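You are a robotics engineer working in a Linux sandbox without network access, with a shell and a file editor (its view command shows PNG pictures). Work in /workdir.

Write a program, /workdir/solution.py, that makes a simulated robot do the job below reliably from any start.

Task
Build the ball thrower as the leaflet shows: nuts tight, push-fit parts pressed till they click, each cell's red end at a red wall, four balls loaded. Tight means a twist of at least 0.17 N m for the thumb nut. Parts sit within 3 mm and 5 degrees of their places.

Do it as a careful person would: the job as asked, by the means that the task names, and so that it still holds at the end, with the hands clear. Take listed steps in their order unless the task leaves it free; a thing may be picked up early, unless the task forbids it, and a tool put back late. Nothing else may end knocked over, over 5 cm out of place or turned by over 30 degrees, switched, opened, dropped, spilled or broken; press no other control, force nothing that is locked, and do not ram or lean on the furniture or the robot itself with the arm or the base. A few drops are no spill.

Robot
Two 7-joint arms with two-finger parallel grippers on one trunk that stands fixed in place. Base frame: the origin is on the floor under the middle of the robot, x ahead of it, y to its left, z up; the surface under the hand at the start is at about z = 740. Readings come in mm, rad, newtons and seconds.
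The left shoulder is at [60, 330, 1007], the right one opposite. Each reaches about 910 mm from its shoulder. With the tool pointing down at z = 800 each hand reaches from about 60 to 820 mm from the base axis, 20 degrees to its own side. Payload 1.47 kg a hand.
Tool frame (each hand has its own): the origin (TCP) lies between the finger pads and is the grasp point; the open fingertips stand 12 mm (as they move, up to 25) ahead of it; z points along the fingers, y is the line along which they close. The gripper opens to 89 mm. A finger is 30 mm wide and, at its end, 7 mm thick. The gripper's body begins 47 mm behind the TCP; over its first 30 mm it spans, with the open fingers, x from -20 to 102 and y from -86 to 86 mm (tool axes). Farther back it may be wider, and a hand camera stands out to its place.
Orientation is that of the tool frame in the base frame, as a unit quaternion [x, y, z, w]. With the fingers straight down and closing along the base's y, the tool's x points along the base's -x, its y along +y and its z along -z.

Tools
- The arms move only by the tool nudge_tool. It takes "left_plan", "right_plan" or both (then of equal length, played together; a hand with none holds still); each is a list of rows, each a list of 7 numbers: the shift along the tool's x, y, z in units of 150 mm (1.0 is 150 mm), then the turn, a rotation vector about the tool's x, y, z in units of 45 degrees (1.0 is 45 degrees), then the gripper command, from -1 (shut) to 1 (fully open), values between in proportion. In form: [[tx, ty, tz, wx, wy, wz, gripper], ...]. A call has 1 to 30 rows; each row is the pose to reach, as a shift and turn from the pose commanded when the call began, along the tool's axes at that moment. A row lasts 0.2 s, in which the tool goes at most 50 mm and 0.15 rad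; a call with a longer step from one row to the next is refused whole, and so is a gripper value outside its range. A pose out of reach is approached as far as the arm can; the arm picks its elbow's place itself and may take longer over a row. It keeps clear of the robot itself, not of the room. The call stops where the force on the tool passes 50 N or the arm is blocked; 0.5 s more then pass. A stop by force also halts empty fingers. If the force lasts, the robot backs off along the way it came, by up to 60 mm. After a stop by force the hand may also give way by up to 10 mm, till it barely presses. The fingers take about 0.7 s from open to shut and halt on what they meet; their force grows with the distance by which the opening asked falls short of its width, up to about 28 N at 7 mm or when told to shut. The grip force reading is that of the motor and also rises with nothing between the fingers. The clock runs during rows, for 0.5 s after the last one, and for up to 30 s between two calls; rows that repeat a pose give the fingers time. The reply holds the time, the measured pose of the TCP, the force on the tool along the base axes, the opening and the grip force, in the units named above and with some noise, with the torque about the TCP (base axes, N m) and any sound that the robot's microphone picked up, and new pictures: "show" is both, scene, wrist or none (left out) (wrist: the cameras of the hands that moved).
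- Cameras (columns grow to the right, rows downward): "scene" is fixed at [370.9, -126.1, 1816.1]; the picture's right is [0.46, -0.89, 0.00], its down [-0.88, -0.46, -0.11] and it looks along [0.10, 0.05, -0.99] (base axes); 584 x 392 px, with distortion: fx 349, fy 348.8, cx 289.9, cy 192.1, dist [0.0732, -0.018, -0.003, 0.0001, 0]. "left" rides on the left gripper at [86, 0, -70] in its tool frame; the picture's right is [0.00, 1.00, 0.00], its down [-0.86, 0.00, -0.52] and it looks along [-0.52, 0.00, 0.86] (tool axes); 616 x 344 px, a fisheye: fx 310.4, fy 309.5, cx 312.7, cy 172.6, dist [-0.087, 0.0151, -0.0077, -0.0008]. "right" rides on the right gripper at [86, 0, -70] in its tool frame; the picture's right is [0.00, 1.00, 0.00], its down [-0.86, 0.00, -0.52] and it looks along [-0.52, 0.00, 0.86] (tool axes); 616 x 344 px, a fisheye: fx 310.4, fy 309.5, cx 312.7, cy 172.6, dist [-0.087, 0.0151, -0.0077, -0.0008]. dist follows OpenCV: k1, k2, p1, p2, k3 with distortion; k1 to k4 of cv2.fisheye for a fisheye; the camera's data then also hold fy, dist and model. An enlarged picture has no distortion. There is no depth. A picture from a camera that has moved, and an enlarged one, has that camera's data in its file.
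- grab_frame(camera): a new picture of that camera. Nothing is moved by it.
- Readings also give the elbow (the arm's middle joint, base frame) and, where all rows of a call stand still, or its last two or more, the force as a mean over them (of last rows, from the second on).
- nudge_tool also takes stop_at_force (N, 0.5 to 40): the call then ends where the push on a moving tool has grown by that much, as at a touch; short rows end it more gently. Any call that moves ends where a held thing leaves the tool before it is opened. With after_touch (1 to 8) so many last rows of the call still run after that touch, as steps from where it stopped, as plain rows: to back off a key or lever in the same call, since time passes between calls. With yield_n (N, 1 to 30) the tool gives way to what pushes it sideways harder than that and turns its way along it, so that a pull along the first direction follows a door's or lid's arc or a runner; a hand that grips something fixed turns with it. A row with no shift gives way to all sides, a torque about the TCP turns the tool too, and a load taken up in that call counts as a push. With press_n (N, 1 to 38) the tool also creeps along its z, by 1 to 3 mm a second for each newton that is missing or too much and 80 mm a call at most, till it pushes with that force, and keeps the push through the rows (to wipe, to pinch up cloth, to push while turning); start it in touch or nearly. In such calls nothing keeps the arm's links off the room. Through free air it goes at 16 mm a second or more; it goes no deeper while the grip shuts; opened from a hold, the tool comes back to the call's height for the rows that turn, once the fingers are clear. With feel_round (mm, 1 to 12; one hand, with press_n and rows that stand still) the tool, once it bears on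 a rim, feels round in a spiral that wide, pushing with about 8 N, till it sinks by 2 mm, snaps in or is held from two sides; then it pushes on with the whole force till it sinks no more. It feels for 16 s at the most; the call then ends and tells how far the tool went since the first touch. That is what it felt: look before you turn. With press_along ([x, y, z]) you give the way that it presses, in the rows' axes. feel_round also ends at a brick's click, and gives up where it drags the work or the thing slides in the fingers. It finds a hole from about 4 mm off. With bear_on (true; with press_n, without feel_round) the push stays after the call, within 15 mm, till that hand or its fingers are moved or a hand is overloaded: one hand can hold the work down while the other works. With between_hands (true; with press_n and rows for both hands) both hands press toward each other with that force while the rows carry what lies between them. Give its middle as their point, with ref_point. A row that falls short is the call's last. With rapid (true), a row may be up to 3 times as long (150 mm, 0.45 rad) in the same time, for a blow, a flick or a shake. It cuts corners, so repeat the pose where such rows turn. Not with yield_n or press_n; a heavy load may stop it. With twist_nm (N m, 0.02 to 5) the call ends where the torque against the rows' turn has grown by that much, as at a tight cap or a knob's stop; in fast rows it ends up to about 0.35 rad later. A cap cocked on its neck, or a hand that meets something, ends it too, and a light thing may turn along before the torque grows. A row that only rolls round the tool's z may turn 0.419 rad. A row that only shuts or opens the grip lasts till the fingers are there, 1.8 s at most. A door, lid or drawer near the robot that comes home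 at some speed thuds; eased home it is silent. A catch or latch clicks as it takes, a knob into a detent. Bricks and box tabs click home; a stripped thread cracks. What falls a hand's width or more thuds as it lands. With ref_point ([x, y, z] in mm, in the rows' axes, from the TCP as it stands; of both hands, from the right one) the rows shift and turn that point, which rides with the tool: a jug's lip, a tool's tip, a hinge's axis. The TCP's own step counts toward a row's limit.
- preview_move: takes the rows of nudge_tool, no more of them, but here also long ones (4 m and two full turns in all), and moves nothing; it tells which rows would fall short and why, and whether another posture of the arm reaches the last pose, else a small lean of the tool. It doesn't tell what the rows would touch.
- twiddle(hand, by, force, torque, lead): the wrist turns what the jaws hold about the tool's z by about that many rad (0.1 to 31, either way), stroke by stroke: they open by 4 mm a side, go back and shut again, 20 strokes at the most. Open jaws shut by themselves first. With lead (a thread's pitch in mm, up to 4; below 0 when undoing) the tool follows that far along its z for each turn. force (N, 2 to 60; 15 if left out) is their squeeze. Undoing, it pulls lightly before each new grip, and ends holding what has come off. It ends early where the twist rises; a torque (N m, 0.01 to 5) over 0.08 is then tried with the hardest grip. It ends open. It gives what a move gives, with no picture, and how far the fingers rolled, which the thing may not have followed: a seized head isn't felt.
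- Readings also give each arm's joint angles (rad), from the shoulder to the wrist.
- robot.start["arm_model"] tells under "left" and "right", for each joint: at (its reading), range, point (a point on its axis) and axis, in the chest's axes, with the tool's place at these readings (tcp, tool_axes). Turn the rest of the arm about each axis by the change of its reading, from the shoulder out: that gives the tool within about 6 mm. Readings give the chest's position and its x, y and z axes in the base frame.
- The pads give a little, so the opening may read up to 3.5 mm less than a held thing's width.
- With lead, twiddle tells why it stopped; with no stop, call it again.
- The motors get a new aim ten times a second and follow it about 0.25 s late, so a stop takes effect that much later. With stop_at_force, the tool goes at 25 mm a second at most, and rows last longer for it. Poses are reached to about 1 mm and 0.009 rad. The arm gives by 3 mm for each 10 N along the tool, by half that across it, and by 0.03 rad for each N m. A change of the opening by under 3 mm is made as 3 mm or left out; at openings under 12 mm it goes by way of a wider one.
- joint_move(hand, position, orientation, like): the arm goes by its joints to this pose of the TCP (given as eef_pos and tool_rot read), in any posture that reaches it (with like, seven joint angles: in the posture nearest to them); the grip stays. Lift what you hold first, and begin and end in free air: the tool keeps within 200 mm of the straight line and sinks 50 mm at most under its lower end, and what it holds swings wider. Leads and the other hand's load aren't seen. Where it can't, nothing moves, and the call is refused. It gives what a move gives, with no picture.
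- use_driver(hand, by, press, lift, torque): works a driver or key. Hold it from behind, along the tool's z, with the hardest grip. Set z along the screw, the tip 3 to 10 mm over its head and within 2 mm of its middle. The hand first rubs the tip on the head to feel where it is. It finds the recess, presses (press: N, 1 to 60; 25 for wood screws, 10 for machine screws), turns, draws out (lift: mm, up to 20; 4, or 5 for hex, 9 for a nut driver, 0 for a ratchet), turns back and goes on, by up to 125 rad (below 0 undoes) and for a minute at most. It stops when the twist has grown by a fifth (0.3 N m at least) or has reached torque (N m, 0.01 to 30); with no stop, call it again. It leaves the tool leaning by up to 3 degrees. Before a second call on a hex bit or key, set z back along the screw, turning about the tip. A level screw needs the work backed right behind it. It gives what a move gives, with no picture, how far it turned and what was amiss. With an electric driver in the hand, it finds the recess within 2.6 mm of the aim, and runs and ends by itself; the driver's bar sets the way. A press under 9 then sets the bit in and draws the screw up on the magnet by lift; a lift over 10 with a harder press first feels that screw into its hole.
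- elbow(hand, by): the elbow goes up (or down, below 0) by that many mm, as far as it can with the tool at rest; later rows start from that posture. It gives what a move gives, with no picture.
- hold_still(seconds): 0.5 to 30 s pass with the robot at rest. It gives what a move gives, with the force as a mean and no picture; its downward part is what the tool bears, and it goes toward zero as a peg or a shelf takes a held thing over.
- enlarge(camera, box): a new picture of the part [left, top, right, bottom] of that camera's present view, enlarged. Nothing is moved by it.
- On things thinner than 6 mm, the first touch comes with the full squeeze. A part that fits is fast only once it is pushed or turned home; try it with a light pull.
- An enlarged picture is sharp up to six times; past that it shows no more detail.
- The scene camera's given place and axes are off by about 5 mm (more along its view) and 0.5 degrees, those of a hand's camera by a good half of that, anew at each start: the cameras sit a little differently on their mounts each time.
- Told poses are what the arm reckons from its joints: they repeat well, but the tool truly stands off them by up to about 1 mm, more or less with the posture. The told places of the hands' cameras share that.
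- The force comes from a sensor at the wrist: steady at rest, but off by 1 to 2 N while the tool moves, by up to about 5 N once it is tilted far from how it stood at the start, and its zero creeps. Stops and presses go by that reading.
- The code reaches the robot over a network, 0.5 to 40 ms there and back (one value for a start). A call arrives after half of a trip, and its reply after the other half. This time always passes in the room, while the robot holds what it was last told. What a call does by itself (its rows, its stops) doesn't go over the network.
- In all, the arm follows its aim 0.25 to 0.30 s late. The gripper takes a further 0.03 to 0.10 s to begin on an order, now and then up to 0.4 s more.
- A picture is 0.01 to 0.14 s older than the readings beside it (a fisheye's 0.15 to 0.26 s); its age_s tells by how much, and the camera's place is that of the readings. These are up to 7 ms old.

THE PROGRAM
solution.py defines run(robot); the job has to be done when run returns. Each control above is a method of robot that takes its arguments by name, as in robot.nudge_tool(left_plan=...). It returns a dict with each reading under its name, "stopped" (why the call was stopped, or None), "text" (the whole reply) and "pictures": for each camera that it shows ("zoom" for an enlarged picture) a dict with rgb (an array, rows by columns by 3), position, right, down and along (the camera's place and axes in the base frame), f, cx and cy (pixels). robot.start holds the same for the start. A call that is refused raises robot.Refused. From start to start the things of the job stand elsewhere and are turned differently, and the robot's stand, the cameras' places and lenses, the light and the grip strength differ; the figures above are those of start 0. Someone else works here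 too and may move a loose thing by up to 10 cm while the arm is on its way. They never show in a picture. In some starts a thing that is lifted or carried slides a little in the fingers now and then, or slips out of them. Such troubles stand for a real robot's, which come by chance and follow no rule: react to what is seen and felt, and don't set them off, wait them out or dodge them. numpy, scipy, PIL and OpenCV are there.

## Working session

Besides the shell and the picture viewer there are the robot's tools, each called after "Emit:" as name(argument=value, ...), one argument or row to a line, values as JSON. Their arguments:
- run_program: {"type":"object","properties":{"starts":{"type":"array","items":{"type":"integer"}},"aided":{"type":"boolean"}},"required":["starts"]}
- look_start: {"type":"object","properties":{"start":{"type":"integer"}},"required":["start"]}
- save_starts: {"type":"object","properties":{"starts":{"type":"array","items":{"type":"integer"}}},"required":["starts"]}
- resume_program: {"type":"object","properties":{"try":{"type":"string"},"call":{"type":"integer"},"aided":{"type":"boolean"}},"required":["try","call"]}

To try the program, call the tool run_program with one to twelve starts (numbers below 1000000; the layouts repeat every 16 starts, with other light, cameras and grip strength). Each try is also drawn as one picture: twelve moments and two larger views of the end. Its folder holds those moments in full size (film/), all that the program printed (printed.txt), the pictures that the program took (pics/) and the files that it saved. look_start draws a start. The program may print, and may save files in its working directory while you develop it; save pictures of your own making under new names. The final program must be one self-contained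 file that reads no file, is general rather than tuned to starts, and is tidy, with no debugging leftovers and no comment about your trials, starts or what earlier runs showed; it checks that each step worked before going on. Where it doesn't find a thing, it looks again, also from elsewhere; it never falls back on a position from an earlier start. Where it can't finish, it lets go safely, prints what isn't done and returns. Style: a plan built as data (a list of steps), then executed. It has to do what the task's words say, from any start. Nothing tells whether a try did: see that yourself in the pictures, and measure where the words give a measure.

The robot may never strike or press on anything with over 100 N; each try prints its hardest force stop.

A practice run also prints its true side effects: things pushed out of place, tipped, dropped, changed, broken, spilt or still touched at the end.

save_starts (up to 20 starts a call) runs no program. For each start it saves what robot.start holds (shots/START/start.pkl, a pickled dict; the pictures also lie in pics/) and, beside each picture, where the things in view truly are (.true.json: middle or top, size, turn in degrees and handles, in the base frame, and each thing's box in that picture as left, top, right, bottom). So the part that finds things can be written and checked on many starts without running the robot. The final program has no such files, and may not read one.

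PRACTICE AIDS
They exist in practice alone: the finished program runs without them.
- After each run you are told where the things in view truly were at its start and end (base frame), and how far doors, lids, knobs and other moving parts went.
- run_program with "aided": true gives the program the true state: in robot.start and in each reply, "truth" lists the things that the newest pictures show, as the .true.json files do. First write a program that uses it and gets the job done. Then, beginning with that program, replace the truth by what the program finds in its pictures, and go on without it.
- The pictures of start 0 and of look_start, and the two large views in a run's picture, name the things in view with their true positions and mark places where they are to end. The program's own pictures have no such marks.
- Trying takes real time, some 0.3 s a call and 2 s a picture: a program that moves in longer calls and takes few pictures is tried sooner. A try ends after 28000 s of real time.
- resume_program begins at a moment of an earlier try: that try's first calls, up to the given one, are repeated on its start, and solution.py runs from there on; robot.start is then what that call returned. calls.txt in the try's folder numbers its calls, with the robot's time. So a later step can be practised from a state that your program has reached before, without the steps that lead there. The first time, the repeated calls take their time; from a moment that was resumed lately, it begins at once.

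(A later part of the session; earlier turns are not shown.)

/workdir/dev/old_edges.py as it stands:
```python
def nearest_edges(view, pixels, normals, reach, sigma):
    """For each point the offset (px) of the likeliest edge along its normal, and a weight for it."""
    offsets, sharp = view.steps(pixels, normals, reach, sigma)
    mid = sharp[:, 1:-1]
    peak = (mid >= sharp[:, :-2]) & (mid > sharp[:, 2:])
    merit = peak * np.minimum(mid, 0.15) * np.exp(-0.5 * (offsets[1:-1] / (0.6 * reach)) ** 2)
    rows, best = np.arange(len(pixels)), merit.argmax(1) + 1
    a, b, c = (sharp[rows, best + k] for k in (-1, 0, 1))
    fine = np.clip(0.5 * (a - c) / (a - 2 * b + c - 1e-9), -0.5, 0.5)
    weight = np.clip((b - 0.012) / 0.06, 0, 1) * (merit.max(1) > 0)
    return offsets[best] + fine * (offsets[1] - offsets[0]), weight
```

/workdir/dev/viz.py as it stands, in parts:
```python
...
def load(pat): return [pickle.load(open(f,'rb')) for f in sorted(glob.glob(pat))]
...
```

```bash
cd /workdir && cat src/30_view.py src/32_fit.py dev/core.py dev/lib0.py dev/colours.py
```

```text
# ---------------------------------------------------------------- pictures

class View:
    """One picture and its camera; told is where the robot says that the camera was, mount corrects that."""

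    def __init__(self, picture, mount=Pose()):
        self.rgb = np.ascontiguousarray(picture["rgb"])
        axes = np.stack([picture[k] for k in ("right", "down", "along")], 1)
        self.told = Pose(picture["position"], Rotation.from_matrix(axes).as_matrix())
        self.camera = self.told * mount
        self.focal = np.array([picture["f"], picture.get("fy", picture["f"])], float)
        self.centre = np.array([picture["cx"], picture["cy"]], float)
        self.model, self.dist = picture.get("model"), picture.get("dist")
        self.size = np.array(self.rgb.shape[1::-1])
        self.smooth = {}

    def project(self, points, camera=None):
        camera = camera or self.camera
        q = (points - camera.p) @ camera.R
        if self.model == "fisheye":
            r = np.hypot(q[..., 0], q[..., 1]) + 1e-9
            t = np.arctan2(r, q[..., 2])
            bent = t * np.polyval([*self.dist[::-1], 1], np.minimum(t, 1.15) ** 2)
            flat = q[..., :2] * (np.where(t < 1.15, bent, 50) / r)[..., None]
        else:
            flat = q[..., :2] / np.maximum(q[..., 2:], 1e-3)
            if self.model:
                flat = flat * np.polyval([self.dist[1], self.dist[0], 1], np.minimum((flat ** 2).sum(-1), 1.5))[..., None]
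        return flat * self.focal + self.centre

    def within(self, pixels, margin=3):
        return ((pixels > margin) & (pixels < self.size - 1 - margin)).all(-1)

    def scale(self, point):
        """Pixels for a millimetre at that point."""
        return self.focal[0] / np.linalg.norm(point - self.camera.p)

    def blurred(self, sigma):
        sigma = max(0.7, round(sigma * 2) / 2)
        if sigma not in self.smooth:
            self.smooth[sigma] = cv2.GaussianBlur(self.rgb.astype(np.float32), (0, 0), sigma)
        return self.smooth[sigma]

    def steps(self, pixels, normals, reach, sigma):
        """Offsets along the normals (px), and how sharply the colour changes there."""
        pitch = max(0.5, sigma / 2)
        offsets = np.arange(-np.ceil(reach / pitch) - 2, np.ceil(reach / pitch) + 3) * pitch
        profile = 0
        for aside in (-1.5 * sigma, 0, 1.5 * sigma):
            at = (pixels + aside * normals[:, ::-1] * [1, -1])[:, None] + offsets[:, None] * normals[:, None]
            profile = profile + cv2.remap(self.blurred(sigma), at.astype(np.float32), None, cv2.INTER_LINEAR,
                                          borderMode=cv2.BORDER_REPLICATE)
        change = (profile[:, 2:] - profile[:, :-2]) / (profile.mean(1, keepdims=True) + 75)
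        return offsets[1:-1], np.linalg.norm(change, axis=-1) * max(sigma, 1) / (2 * pitch)


def hidden(points, eye, things):
    """Which points the things, pairs of a shape and its pose, hide from the eye."""
    gone = np.zeros(len(points), bool)
    for shape, pose in things:
        back = pose.inverse()
        gone[~gone] = shape.hides(back(points[~gone]), back(eye))
    return gone


def edge_points(view, shape, pose, others, most=700):
    """The shape's edge points that the view can see (in the shape's frame), with their tangents."""
    points, tangents, seen = shape.outline(pose.inverse()(view.camera.p))
    index = np.flatnonzero(seen & view.within(view.project(pose(points)), 6))
    index = index[::len(index) // (2 * most) + 1]
    index = index[~hidden(pose(points[index]), view.camera.p, [(shape, pose), *others])]
    return points[index], tangents[index]


def edges_across(view, pixels, normals, scale, reach, keep):
    """The sharpest edges within reach along each normal: their offsets (mm) and how plain they are (0 to 1)."""
    offsets, sharp = view.steps(pixels, normals, reach * scale, float(np.clip(0.2 * scale, 0.7, 2.0)))
    a, b, c = sharp[:, :-2], sharp[:, 1:-1], sharp[:, 2:]
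    height = np.where((b >= a) & (b > c), b, 0)
    place = offsets[1:-1] + np.clip(0.5 * (a - c) / (a - 2 * b + c - 1e-9), -0.5, 0.5) * (offsets[1] - offsets[0])
    best = np.argsort(-height, 1)[:, :keep]
    height = np.take_along_axis(height, best, 1)
    plain = 0.7 * np.clip((height - 0.012) / 0.03, 0, 1) + 0.3 * np.clip((height - 0.04) / 0.1, 0, 1)
    return np.take_along_axis(place, best, 1) / scale, plain


def best_state(slopes, places, plain, state, reach):
    """Searches for the state (in units of the spread) that lays the most model edges on picture edges."""
    chance = np.random.default_rng(0)
    grid = np.arange(-reach - 1, reach + 1.01, 0.08)
    rows, tried = np.arange(len(slopes)), state[None]
    for blur, stride, children in ((0.9, 0.5 * reach, 1500), (0.8, 0.8, 40), (0.6, 0.6, 40), (0.45, 0.4, 40),
                                   (0.3, 0.25, 40), (0.25, 0.15, 40)):
        table = (plain[..., None] * np.exp(-0.5 * ((grid - places[..., None]) / blur) ** 2)).max(1)
        table[:, [0, -1]] = 0
        shape = np.linalg.cholesky(np.linalg.inv(np.eye(6) + 2 * slopes.T @ slopes / (len(slopes) * stride ** 2)))
        steps = chance.standard_normal((children, len(tried), 6)) @ shape.T
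        tried = np.vstack([tried, (tried + steps).reshape(-1, 6)])
        index = np.clip(((tried - state) @ slopes.T - grid[0]) / 0.08 + 0.5, 0, len(grid) - 1).astype(int)
        merit = table[rows, index].mean(1) - 0.006 * (tried ** 2).sum(1)
        tried = tried[np.argsort(-merit)[:16]]
    return tried[0]


def fit(view, shape, guess, spread, others=(), reach=4.0, axes=np.eye(3), start=None):
    """Fits a shape's edges to a picture. spread: the guess's likely error along (mm) and about (degrees) the axes.

    Returns the pose and the share of the edges that the picture bears out.
    """
    spread = np.r_[spread[:3], np.radians(spread[3:])]
    both, about = np.kron(np.eye(2), axes), guess(shape.middle)
    state, weights = np.zeros(6), np.zeros(1)
    if start is not None:
        state = both.T @ np.r_[start(shape.middle) - about, Rotation.from_matrix(start.R @ guess.R.T).as_rotvec()] / spread

    def posed(state):
        return guess.changed(both @ (state * spread), about)

    for wide in (reach, 0, 0) if reach < 2.5 else (reach, 1.5, 0, 0):
        pose = posed(state)
        points, tangents = edge_points(view, shape, pose, others, 250 if wide else 700)
        if len(points) < 12:
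            return pose, 0.0
        pixels, scale = view.project(pose(points)), view.scale(pose(points).mean(0))
        normals = unit(view.project(pose(points + 0.1 * tangents)) - pixels)[:, ::-1] * [1, -1]
        slopes = np.stack([((view.project(posed(state + nudge)(points)) - pixels) * normals).sum(1)
                           for nudge in 0.01 * np.eye(6)], 1) / (0.01 * scale)
        places, plain = edges_across(view, pixels, normals, scale, wide + 1, 6 if wide else 3)
        if wide:
            state = best_state(slopes, places, plain, state, wide)
            continue
        first, blur = state, max(0.17, 0.6 / scale)
        for _ in range(5):
            misses = places - (slopes @ (state - first))[:, None]
            merit = plain / (1 + (misses / blur) ** 2) ** 2
            weights, misses = merit.max(1), misses[np.arange(len(misses)), merit.argmax(1)]
            trust = weights / (0.25 * blur) ** 2 * min(1.0, 40 / (weights.sum() + 1e-9))
            state = state + np.linalg.solve(slopes.T @ (slopes * trust[:, None]) + np.eye(6),
                                            slopes.T @ (trust * misses) - state)
    return posed(state), float(weights.mean())


import glob,os
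for _f in sorted(glob.glob('/workdir/src/[0-3]*.py')): exec(compile(open(_f).read(),_f,'exec'))
exec(open('/workdir/dev/old_edges.py').read())
import numpy as np, cv2, pickle
from scipy.spatial.transform import Rotation as Rot
from PIL import Image

def down(yaw_deg=0.0, pitch=0.0):
    R = np.array([[-1,0,0],[0,1,0],[0,0,-1.0]])
    return Rot.from_euler('z', yaw_deg, degrees=True).as_matrix() @ R @ Rot.from_euler('y', pitch, degrees=True).as_matrix()

class Rig:
    def __init__(s, robot):
        s.r = robot; s.last = robot.start; s.grip = {h: min(1, robot.start[h+'_grip_width']/88.8*2-1) for h in ('left','right')}; s.n=0
    def pose(s, h):
        return np.array(s.last[h+'_eef_pos'], float), Rot.from_quat(s.last[h+'_tool_rot']).as_matrix()
    def go(s, h, p, R=None, grip=None, step=45, **kw):
        p0, R0 = s.pose(h)
        R = R0 if R is None else R
        if grip is not None: s.grip[h] = grip
        d = R0.T @ (np.array(p)-p0); w = Rot.from_matrix(R0.T@R).as_rotvec()
        n = int(max(1, np.ceil(np.linalg.norm(d)/step), np.ceil(np.linalg.norm(w)/0.14)))
        rows = [list(d*k/n/150)+list(w*k/n/(np.pi/4))+[s.grip[h]] for k in range(1,n+1)]
        s.last = s.r.nudge_tool(**{h+'_plan': rows}, **kw)
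        if s.last['stopped']: print('stopped', s.last['stopped'])
        return s.last
    def save(s, pic, name):
        Image.fromarray(pic['rgb']).save(name+'.png'); pickle.dump(pic, open(name+'.pkl','wb'))
    def snap(s, cam, name):
        r = s.r.grab_frame(camera=cam); s.save(r['pictures'][cam], name); return r['pictures'][cam]
    def zoom(s, cam, box, name):
        r = s.r.enlarge(camera=cam, box=list(box)); s.save(r['pictures']['zoom'], name); return r['pictures']['zoom']

CAM = np.array([86.,0,-70]); ALONG = np.array([-0.5169,0,0.8561])
def project(pic, P):
    d = np.atleast_2d(P)-pic['position']
    x,y,z = d@pic['right'], d@pic['down'], d@pic['along']
    if pic.get('model')=='fisheye':
        r=np.hypot(x,y)+1e-12; t=np.arctan2(r,z); k=pic['dist']
        td=t*(1+k[0]*t**2+k[1]*t**4+k[2]*t**6+k[3]*t**8)
        return np.stack([pic['f']*td*x/r+pic['cx'], pic['fy']*td*y/r+pic['cy']],-1)
    return np.stack([pic['f']*x/z+pic['cx'], pic['f']*y/z+pic['cy']],-1)
def viewpose(P, yaw, pitch, dist):
    R = down(yaw, pitch)
    return np.array(P)-R@(CAM+ALONG*dist), R
def shoot(g, h, P, name, pts, half=60):
    full = g.snap(h, name+'_full')
    pickle.dump({k:v for k,v in g.last.items() if k!='pictures'}, open(name+'_state.pk','wb'))
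    for i,q in enumerate(pts):
        u,v = project(full, q)[0]
        u=int(np.clip(u,half,616-half)); v=int(np.clip(v,half,344-half))
        g.zoom(h,[u-half,v-half,u+half,v+half], f'{name}_z{i}')
def goyaw(g,h,p,yaw,pitch):
    # turn in pieces so that the way round is fixed
    y0=g.__dict__.setdefault('yaw',{}).get(h,0); p0,_=g.pose(h)
    n=int(max(1,np.ceil(abs(yaw-y0)/100)))
    for k in range(1,n+1): g.go(h,p0+(p-p0)*k/n,down(y0+(yaw-y0)*k/n,pitch))
    g.go(h,p,down(yaw,pitch)); g.yaw[h]=yaw
    print(h,np.round(p),yaw,pitch,g.last[h+'_eef_pos'],g.last[h+'_elbow'],g.last[h+'_joint angles'])
from measure import *
SH={n:globals()[n+'_shape']() for n in 'base motor spacer plate nut wheel cell board knob servo feeder tube ball'.split()}
LAY=[('base',0,0,0,0),('plate',170,35.5,10,90),('motor',-170,5.5,0,0),('motor',-230,5.5,0,0),('spacer',-170,-59,0,0),('spacer',-225,-59,0,0),('nut',-289,-54,0,0),('nut',-349,-54,0,0),
('wheel',245,155.5,0,0),('wheel',335,155.5,0,0),('cell',330,0.4,9.2,0),('cell',330,-54.6,9.2,0),('board',255,15.3,0,0),('knob',255,77.3,0,0),('servo',245,-54.6,0,0),('feeder',-175.3,84.5,0,0),('tube',-86.4,164,0,0)]+[('ball',x,y,20,0) for x in(-250,-320) for y in (85,155)]
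def truth(i):
    T={}
    for c in ['scene','left','right']:
        for t in json.load(open(f'/workdir/shots/{i%16}/pics/000_{c}.true.json'))['things']: T.setdefault(t['name'],set()).add(tuple(t['centre']))
    b=np.array(list(T['thrower base'])[0]); b[2]=748
    w=np.mean(list(T['flywheel']),0); n=np.mean(list(T['thumb nut']),0); d=w-n
    yaw=np.degrees(np.arctan2(d[1],d[0])-np.arctan2(155.5+54,290+319))
    O=Pose(b,turn(Z,yaw))
    return [(n,O*Pose((x,y,z),turn(Z,a)@(turn(Y,90) if n=='cell' else np.eye(3)))) for n,x,y,z,a in LAY]
NAMES='ANY WOOD GREY DARK WHITE RED ORANGE YELLOW LIME TEAL BLUE MAT'.split()
if __name__=='__main__':
  np.set_printoptions(precision=2,suppress=True,linewidth=200)
  allc={}
  for i in range(16):
    d=pickle.load(open(f'/workdir/shots/{i}/start.pkl','rb')); tr=truth(i); th=[(SH[n],p) for n,p in tr]
    for c in ('left','right'):
        v=View(d['pictures'][c]); row={}
        tool=Pose(d[c+'_eef_pos'],Rotation.from_quat(d[c+'_tool_rot']).as_matrix())
        for (n,p) in tr:
            s=SH[n]; k=np.arange(0,len(s.points),max(1,len(s.points)//1500)); P=p(s.points[k]); N=s.normals[k]@p.R.T
            ok=(N*unit(v.camera.p-P)).sum(1)>0.5; uv=v.project(P); ok&=v.within(uv)&(np.linalg.norm(uv-v.centre,axis=1)<230)
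            if not ok.any(): continue
            ok[ok]=~hidden(P[ok],v.camera.p,th+[(hand_shape(88.8,False),tool)])
            for col in set(s.colours[k][ok])-{0}:
                m=ok&(s.colours[k]==col)
                if m.sum()>30: q=uv[m].round().astype(int); row[(NAMES[col],n)]=np.median(v.rgb[q[:,1],q[:,0]],0)
        uv=v.project(tr[0][1](np.array([[x,y,0] for x in range(-300,300,20) for y in (-100,110,120,190)]))); q=uv[v.within(uv)].round().astype(int)
        mat=np.median(v.rgb[q[:,1],q[:,0]],0); row['MAT','']=mat
        if i%4==0: print(i,c,'mat',mat,'white',row.get(('WHITE','plate')),'wood',row.get(('WOOD','base')))
        for k,x in row.items(): allc.setdefault(k,[]).append(np.r_[x,x/mat])
  for k,x in sorted(allc.items()):
    x=np.array(x); L=np.log((x[:,:3]+8)/(x[:,:3]/x[:,3:]+8)); f=np.c_[L[:,0]-L[:,1],L[:,2]-L[:,1],np.log((x[:,:3].max(1)+8)/((x[:,:3]/x[:,3:]).max(1)+8))]
    print(k,len(x),'rgb',np.median(x[:,:3],0),'rel',f.mean(0),'sd',f.std(0))
```

View /workdir/start0/pics/000_scene.png

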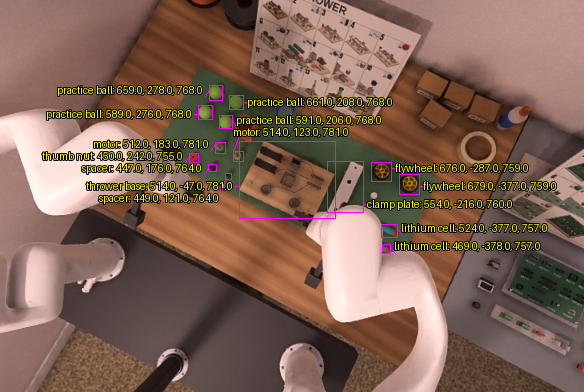

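```bash
cd /workdir && cat dev/measure.py dev/viz.py dev/t1.py; ls runs/00[4-8]*/ | head -150; ls shots/0 shots/0/pics; cat shots/0/pics/000_scene.true.json | head -c 2500
```

```text
import sys,pickle,glob,json; sys.path.insert(0,'/workdir/dev')
from core import *
from PIL import Image
def views(pat):
    out=[]
    for f in sorted(glob.glob(pat)):
        v=View(pickle.load(open(f,'rb'))); v.key=f.rsplit('_',1)[0]; v.name=f; out.append(v)
    return out
def six(s): return Pose().changed(np.array(s,float),np.zeros(3))
def draw(v,things,occ=(),g=0.65,sc=1):
    im=(255*(v.rgb/255.)**g).astype(np.uint8).copy()
    if sc!=1: im=cv2.resize(im,None,fx=sc,fy=sc,interpolation=cv2.INTER_CUBIC)
    for sh,po in things:
        P,T,real=sh.outline(po.inverse()(v.camera.p)); P=po(P[real]); P=P[~hidden(P,v.camera.p,list(things)+list(occ))]
        uv=v.project(P); uv=uv[v.within(uv)]
        for q in uv: cv2.circle(im,tuple((((q+0.5)*sc-0.5)*16).astype(int)),14,(0,255,255),-1,cv2.LINE_AA,4)
    return im
def bundle(vs,build,D,prior,sched=(3,3,2,2,1.2,1.2,0.7,0.7,0.5,0.5,0.35,0.35),free=None,occ=lambda v:[]):
    """D: dict of numbers. build(D)->[(shape,pose)]; camera corrections: D['he0..5'], D[key+'0..5']"""
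    keys=sorted({v.key for v in vs})
    for k in keys+['he']:
        for i in range(6):
            D.setdefault(k+str(i),0.); prior.setdefault(k+str(i),(3 if i<3 else 0.006) if k=='he' else (0.4 if i<3 else 0.0007))
    names=[n for n in D if (free is None or n in free) and prior.get(n,5)>0]; D0=dict(D)
    camn=lambda n: n[:-1] in keys+['he']
    def cam(v,D): return v.told*six([D['he%d'%i]+D[v.key+str(i)] for i in range(6)])
    for reach in sched:
        th=build(D); alt={}
        for n in names:
            if not camn(n): alt[n]=build({**D,n:D[n]+1e-3})
        H=np.zeros((len(names),)*2); b=np.zeros(len(names)); res=[]
        for v in vs:
            v.camera=cam(v,D)
            for j,(sh,po) in enumerate(th):
                P,T,real=sh.outline(po.inverse()(v.camera.p)); P=po(P); T=T@po.R.T
                uv=v.project(P); ok=real&v.within(uv,8)
                if ok.sum()<5: continue
                ok[ok]=~hidden(P[ok],v.camera.p,th+occ(v))
                if ok.sum()<5: continue
                t=v.project(P[ok]+0.1*T[ok])-uv[ok]; nrm=unit(t)[:,::-1]*[1,-1]; s=v.scale(P[ok].mean(0))
                off,w=nearest_edges(v,uv[ok],nrm,reach*s,max(0.7,reach*s/5)); r=off/s
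                w=w/(1+(r/(0.3*reach))**2)**2; res.append(np.c_[r,w])
                J=np.zeros((ok.sum(),len(names)))
                for i,n in enumerate(names):
                    if camn(n):
                        if n[:-1] not in ('he',v.key): continue
                        e=1e-3 if int(n[-1])<3 else 1e-5
                        J[:,i]=((v.project(P[ok],cam(v,{**D,n:D[n]+e}))-uv[ok])*nrm).sum(1)/s/e
                    else:
                        s2,p2=alt[n][j]; Q=p2(s2.outline(p2.inverse()(v.camera.p))[0])
                        if len(Q)==len(P): J[:,i]=((v.project(Q[ok])-uv[ok])*nrm).sum(1)/s/1e-3
                w=w/0.3**2
                H+=J.T@(J*w[:,None]); b+=J.T@(w*r)
        pr=np.array([1/prior.get(n,5)**2 for n in names]); cur=np.array([D[n]-(0 if camn(n) else D0[n]) for n in names])
        dx=np.linalg.solve(H+np.diag(pr),b-pr*cur)
        for n,d in zip(names,dx): D[n]+=d
        res=np.vstack(res)
    print('rms',np.sqrt((res[:,0]**2*res[:,1]).sum()/res[:,1].sum()),'w',res[:,1].mean())
    for v in vs: v.camera=cam(v,D)
    sd=np.sqrt(np.diag(np.linalg.inv(H+np.diag(pr))))
    print(', '.join(f'{n}={D[n]:.2f}'+(f'(±{e:.1f})' if e>0.25 else '') for n,e in zip(names,sd) if not camn(n)))
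    for k in ['he']+keys: 
        if k+'0' in names and k=='he': print(k,[round(float(D[k+str(i)]*(1 if i<3 else 57.3)),2) for i in range(6)])
    return build(D)
def sheet(ims,cols,fn,size=None):
    if size: ims=[cv2.resize(i,(size,size),interpolation=cv2.INTER_AREA) for i in ims]
    h=max(i.shape[0] for i in ims); w=max(i.shape[1] for i in ims)
    ims=[np.pad(i,((0,h-i.shape[0]),(0,w-i.shape[1]),(0,0))) for i in ims]
    ims=ims+[np.zeros_like(ims[0])]*(-len(ims)%cols)
    Image.fromarray(np.vstack([np.hstack(ims[i:i+cols]) for i in range(0,len(ims),cols)])).save(fn)
class A:
    def __init__(s,D): s.__dict__.update(D)
import pickle, numpy as np, cv2, glob
from PIL import Image
def load(pat): return [pickle.load(open(f,'rb')) for f in sorted(glob.glob(pat))]
def sample(ps, rayfun):
    out=None
    for p in ps:
        ray=rayfun(p)
        if out is None: out=np.zeros(ray.shape[:2]+(3,),np.uint8); best=np.full(ray.shape[:2],1e9)
        z=ray@p['along']; x=ray@p['right']/z*p['f']+p['cx']; y=ray@p['down']/z*p['f']+p['cy']
        h,w=p['rgb'].shape[:2]
        dd=np.maximum(abs(x-w/2)/w,abs(y-h/2)/h); m=(z>0)&(dd<0.5)&(dd<best)
        im=cv2.remap(p['rgb'],x.astype(np.float32),y.astype(np.float32),cv2.INTER_CUBIC)
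        out[m]=im[m]; best[m]=dd[m]
    return out
def mosaic(ps,W=1400,H=1000,f=1500):
    al=sum(p['along'] for p in ps);al/=np.linalg.norm(al)
    rt=-sum(p['right'] for p in ps); rt-=al*(rt@al); rt/=np.linalg.norm(rt); dn=np.cross(al,rt)
    u,v=np.meshgrid(np.arange(W)-W/2,np.arange(H)-H/2)
    ray=(u[...,None]*rt+v[...,None]*dn+f*al).astype(np.float32)
    return sample(ps,lambda p:ray), dict(position=ps[0]['position'],right=rt,down=dn,along=al,f=f,cx=W/2,cy=H/2)
def gam(im,g=0.65): return (255*(im/255.)**g).astype(np.uint8)
def save(im,fn): Image.fromarray(im).save(fn)
from colours import *
import time
np.set_printoptions(precision=2,suppress=True,linewidth=200)
L=open('/workdir/runs/008_start0/printed.txt').read().split('\n')[1:]
O=Pose((513.66,-47.26,748),turn(Z,-88.33)); hs=hand_shape(88.8,False)
t=time.time()
for v,l in zip(views('/workdir/runs/008_start0/t*_z.pkl'),L):
    p,q=fit(v,SH['base'],O,[3,3,3,.5,.5,2],reach=3)
    print(l.split()[0].ljust(6),l[l.index('['):l.index(']')+1],v.told.p,'base seen at',p.p,np.degrees(Rotation.from_matrix(p.R@O.R.T).as_rotvec()),round(q,2))
print(time.time()-t)
runs/004_start0/:
a-140.pkl
a-140.png
a-40.pkl
a-40.png
a60.pkl
a60.png
calls.txt
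film
film.png
pics
printed.txt
solution.py
z00.pkl
z00.png
z01.pkl
z01.png
z02.pkl
z02.png
z03.pkl
z03.png
z04.pkl
z04.png
z05.pkl
z05.png
z06.pkl
z06.png
z07.pkl
z07.png
z08.pkl
z08.png
z09.pkl
z09.png
z10.pkl
z10.png
z11.pkl
z11.png
z12.pkl
z12.png
z13.pkl
z13.png
z14.pkl
z14.png
z15.pkl
z15.png
z16.pkl
z16.png
z17.pkl
z17.png
z18.pkl
z18.png
z19.pkl
z19.png
z20.pkl
z20.png
z21.pkl
z21.png
z22.pkl
z22.png
z23.pkl
z23.png

runs/005_start0/:
b0_full.pkl
b0_full.png
b0_state.pk
b0_z0.pkl
b0_z0.png
b0_z1.pkl
b0_z1.png
b0_z2.pkl
b0_z2.png
b0_z3.pkl
b0_z3.png
b0_z4.pkl
b0_z4.png
b0_z5.pkl
b0_z5.png
b1_full.pkl
b1_full.png
b1_state.pk
b1_z0.pkl
b1_z0.png
b1_z1.pkl
b1_z1.png
b1_z2.pkl
b1_z2.png
b1_z3.pkl
b1_z3.png
b1_z4.pkl
b1_z4.png
b1_z5.pkl
b1_z5.png
b2_full.pkl
b2_full.png
b2_state.pk
b2_z0.pkl
b2_z0.png
b2_z1.pkl
b2_z1.png
b2_z2.pkl
b2_z2.png
b2_z3.pkl
b2_z3.png
b2_z4.pkl
b2_z4.png
b2_z5.pkl
b2_z5.png
b3_full.pkl
b3_full.png
b3_state.pk
b3_z0.pkl
b3_z0.png
b3_z1.pkl
b3_z1.png
b3_z2.pkl
b3_z2.png
b3_z3.pkl
b3_z3.png
b3_z4.pkl
b3_z4.png
b3_z5.pkl
b3_z5.png
b4_full.pkl
b4_full.png
b4_state.pk
b4_z0.pkl
b4_z0.png
b4_z1.pkl
b4_z1.png
b4_z2.pkl
b4_z2.png
b4_z3.pkl
b4_z3.png
b4_z4.pkl
b4_z4.png
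b4_z5.pkl
b4_z5.png
b5_full.pkl
b5_full.png
b5_state.pk
b5_z0.pkl
b5_z0.png
b5_z1.pkl
b5_z1.png
b5_z2.pkl
b5_z2.png
b5_z3.pkl
b5_z3.png
b5_z4.pkl
shots/0:
pics
start.pkl

shots/0/pics:
000_left.json
000_left.png
000_left.true.json
000_right.json
000_right.png
000_right.true.json
000_scene.json
000_scene.png
000_scene.true.json
{"time_s": 0.0, "things": [{"name": "thrower base", "centre": [514.0, -47.0, 781.0], "size": [240.0, 170.0, 65.0], "yaw": -88.0, "tilt": 0, "foot_top_z": [748.0, 813.0], "box": [239, 141, 335, 218]}, {"name": "clamp plate", "centre": [554.0, -216.0, 760.0], "size": [218.0, 42.0, 5.0], "yaw": 2.0, "tilt": 0, "foot_top_z": [758.0, 763.0], "box": [327, 161, 363, 212]}, {"name": "motor", "centre": [514.0, 123.0, 781.0], "size": [24.0, 24.0, 67.0], "yaw": -88.0, "tilt": 0, "foot_top_z": [748.0, 815.0], "box": [233, 151, 243, 161]}, {"name": "spacer", "centre": [449.0, 121.0, 764.0], "size": [15.0, 15.0, 31.0], "yaw": -88.0, "tilt": 0, "foot_top_z": [748.0, 779.0], "box": [225, 173, 231, 179]}, {"name": "motor", "centre": [512.0, 183.0, 781.0], "size": [24.0, 24.0, 67.0], "yaw": -88.0, "tilt": 0, "foot_top_z": [748.0, 815.0], "box": [215, 142, 225, 153]}, {"name": "spacer", "centre": [447.0, 176.0, 764.0], "size": [15.0, 15.0, 31.0], "yaw": -88.0, "tilt": 0, "foot_top_z": [748.0, 779.0], "box": [208, 164, 216, 171]}, {"name": "practice ball", "centre": [589.0, 276.0, 768.0], "size": [40.0, 40.0, 40.0], "yaw": -88.0, "tilt": 0, "foot_top_z": [748.0, 788.0], "box": [198, 105, 212, 119]}, {"name": "practice ball", "centre": [591.0, 206.0, 768.0], "size": [40.0, 40.0, 40.0], "yaw": -88.0, "tilt": 0, "foot_top_z": [748.0, 788.0], "box": [219, 115, 232, 128]}, {"name": "practice ball", "centre": [659.0, 278.0, 768.0], "size": [40.0, 40.0, 40.0], "yaw": -88.0,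 "tilt": 0, "foot_top_z": [748.0, 788.0], "box": [209, 85, 222, 100]}, {"name": "practice ball", "centre": [661.0, 208.0, 768.0], "size": [40.0, 40.0, 40.0], "yaw": -88.0, "tilt": 0, "foot_top_z": [748.0, 788.0], "box": [229, 95, 243, 109]}, {"name": "thumb nut", "centre": [450.0, 242.0, 755.0], "size": [25.0, 25.0, 15.0], "yaw": -88.0, "tilt": 0, "foot_top_z": [748.0, 763.0], "box": [189, 153, 198, 162]}, {"name": "flywheel", "centre": [676.0, -287.0, 759.0], "size": [56.0, 56.0, 22.0], "yaw": -88.0, "tilt": 0, "foot_top_z": [748.0, 770.0], "box": [371, 162, 391, 181]}, {"name": "lithium cell", "centre": [469.0, -378.0, 757.0], "size": [65.0, 18.0, 18.0], "yaw": -88.0, "tilt": 0, "foot_top_z": [748.0, 766.0], "box": [382, 244, 390, 253]}, {"name": "thumb nut", "centre": [449.0, 302.0, 755.0], "size": [25.0, 25.0, 15.0], "yaw": -88.0, "tilt": 0, "foot_top_z": [748.0, 763.0]}, {"name": "flywheel", "centre": [679.0, -377.0, 759.0], "size": [56.0, 56.0, 22.0], "yaw": -88.0, "tilt": 0, "foot_top_z": [748.0, 770.0], "b
```

```bash
cd /workdir && ls /tmp/*.png pics/* 2>/dev/null | head -80; cat dev/leaf.py; python3 - <<'E'
import pickle,numpy as np
d=pickle.load(open('shots/0/start.pkl','rb'))
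print(d.keys()); print(d['text'][:3000]); print(d['arm_model'])
E
```

```text
/tmp/b0.png
/tmp/b1.png
/tmp/b2.png
/tmp/b3.png
/tmp/b4.png
/tmp/b5.png
/tmp/b6.png
/tmp/l0.png
/tmp/l1.png
/tmp/l2.png
/tmp/l3.png
/tmp/l4.png
/tmp/leaf.png
/tmp/leaf0.png
/tmp/leaf1.png
/tmp/leaf2.png
/tmp/leafs.png
/tmp/m.png
/tmp/o.png
/tmp/r0.png
/tmp/r1.png
/tmp/r2.png
/tmp/r3.png
/tmp/r4.png
/tmp/rr.png
/tmp/sc0.png
/tmp/sc1.png
import pickle, numpy as np, cv2, glob
from PIL import Image
d='runs/004_start0/'
fs=sorted(glob.glob(d+'z*.pkl'))
for g in range(3):
    W,H,f=1200,2000,1900
    ps=[pickle.load(open(fn,'rb')) for fn in fs[g*8:g*8+8]]
    al=sum(p['along'] for p in ps);al/=np.linalg.norm(al);rt=np.cross(al,[0,0,1]); rt/=np.linalg.norm(rt); dn=np.cross(al,rt)
    u,v=np.meshgrid(np.arange(W)-W/2,np.arange(H)-H/2)
    ray=(u[...,None]*rt+v[...,None]*dn+f*al).astype(np.float32)
    out=np.zeros((H,W,3),np.uint8); best=np.full((H,W),1e9)
    for p in ps:
        z=ray@p['along']; x=ray@p['right']/z*p['f']+p['cx']; y=ray@p['down']/z*p['f']+p['cy']
        h,w=p['rgb'].shape[:2]
        dd=np.maximum(abs(x-w/2)/w,abs(y-h/2)/h); m=(z>0)&(dd<0.5)&(dd<best)
        im=cv2.remap(p['rgb'],x.astype(np.float32),y.astype(np.float32),cv2.INTER_CUBIC)
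        out[m]=im[m]; best[m]=dd[m]
    Image.fromarray(np.clip(out*1.4,0,255).astype(np.uint8)).save(f'/tmp/leaf{g}.png')
dict_keys(['stopped', 'text', 'time_s', 'left_eef_pos', 'left_tool_rot', 'left_wrist_force', 'left_moment', 'left_grip_width', 'left_grasp_force', 'left_joint angles', 'left_elbow', 'right_eef_pos', 'right_tool_rot', 'right_wrist_force', 'right_moment', 'right_grip_width', 'right_grasp_force', 'right_joint angles', 'right_elbow', 'chest position', 'chest axes', 'pictures', 'arm_model'])
time_s: 0.0
left_eef_pos: [365.1, 141.1, 1083.6]
left_tool_rot: [0.0, 1.0, 0.001, 0.0]
left_wrist_force: [0.0, 0.0, 0.0]
left_moment: [0.0, 0.0, 0.0]
left_grip_width: 88.8
left_grasp_force: 0.0
left_joint angles: [1.072, -0.445, -0.401, 2.096, -0.171, 1.463, -2.417]
left_elbow: [38.0, 412.1, 1292.0]
right_eef_pos: [417.0, -201.0, 1076.3]
right_tool_rot: [0.001, 1.0, 0.001, 0.0]
right_wrist_force: [0.0, 0.0, 0.0]
right_moment: [0.0, 0.0, 0.0]
right_grip_width: 88.8
right_grasp_force: 0.0
right_joint angles: [1.405, -0.543, -0.803, 2.049, -0.382, 1.496, -2.431]
right_elbow: [76.8, -454.9, 1276.9]
chest position: [-0.0, 0.2, 1007.0]
chest axes: [[1.0, 0.0004, 0.0], [-0.0004, 1.0, 0.0], [0.0, 0.0, 1.0]]
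{'left': {'at': [1.07111, -0.44506, -0.4009, 2.09614, -0.17104, 1.46206, -2.41728], 'range': [[-3.05433, 3.05433], [-2.02458, 2.05949], [-3.05433, 3.05433], [-0.05236, 3.15905], [-3.05433, 3.05433], [-1.65806, 3.10669], [-3.05433, 3.05433]], 'point': [[60.0, 330.0, 0.0], [60.0, 330.0, 0.0], [-0.4, 440.7, 264.5], [38.4, 412.2, 285.3], [308.3, 190.9, 323.6], [308.3, 190.9, 323.6], [365.2, 140.7, 226.5]], 'axis': [[0.0, 0.0, -1.0], [0.8777, 0.4791, 0.0], [0.2063, -0.3779, -0.9026], [0.6393, 0.7504, -0.168], [-0.7443, 0.6587, 0.1097], [0.6628, 0.7488, 0.0011], [0.0001, -0.0016, 1.0]], 'slides': [False, False, False, False, False, False, False], 'tcp': [365.2, 140.9, 76.7], 'tool_axes': [[-1.0, 0.0004, 0.0001], [0.0004, 1.0, 0.0016], [-0.0001, 0.0016, -1.0]]}, 'right': {'at': [1.40447, -0.5435, -0.8025, 2.04849, -0.38153, 1.4954, -2.43072], 'range': [[-3.05433, 3.05433], [-2.02458, 2.05949], [-3.05433, 3.05433], [-0.05236, 3.15905], [-3.05433, 3.05433], [-1.65806, 3.10669], [-3.05433, 3.05433]], 'point': [[60.0, -330.0, 0.0], [60.0, -330.0, 0.0], [34.9, -479.4, 250.8], [77.3, -454.9, 269.6], [359.3, -250.9, 315.9], [359.3, -250.9, 315.9], [417.0, -201.2, 219.0]], 'axis': [[0.0, 0.0, 1.0], [-0.9862, 0.1656, 0.0], [-0.0856, -0.51, 0.8559], [-0.5834, 0.7221, 0.3719], [0.7566, 0.6496, -0.0744], [-0.6514, 0.7588, 0.0006], [0.0004, 0.0012, -1.0]], 'slides': [False, False, False, False, False, False, False], 'tcp': [417.1, -201.1, 69.2], 'tool_axes': [[-1.0, 0.0016, -0.0004], [0.0016, 1.0, 0.0012], [0.0004, 0.0012, -1.0]]}}
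```

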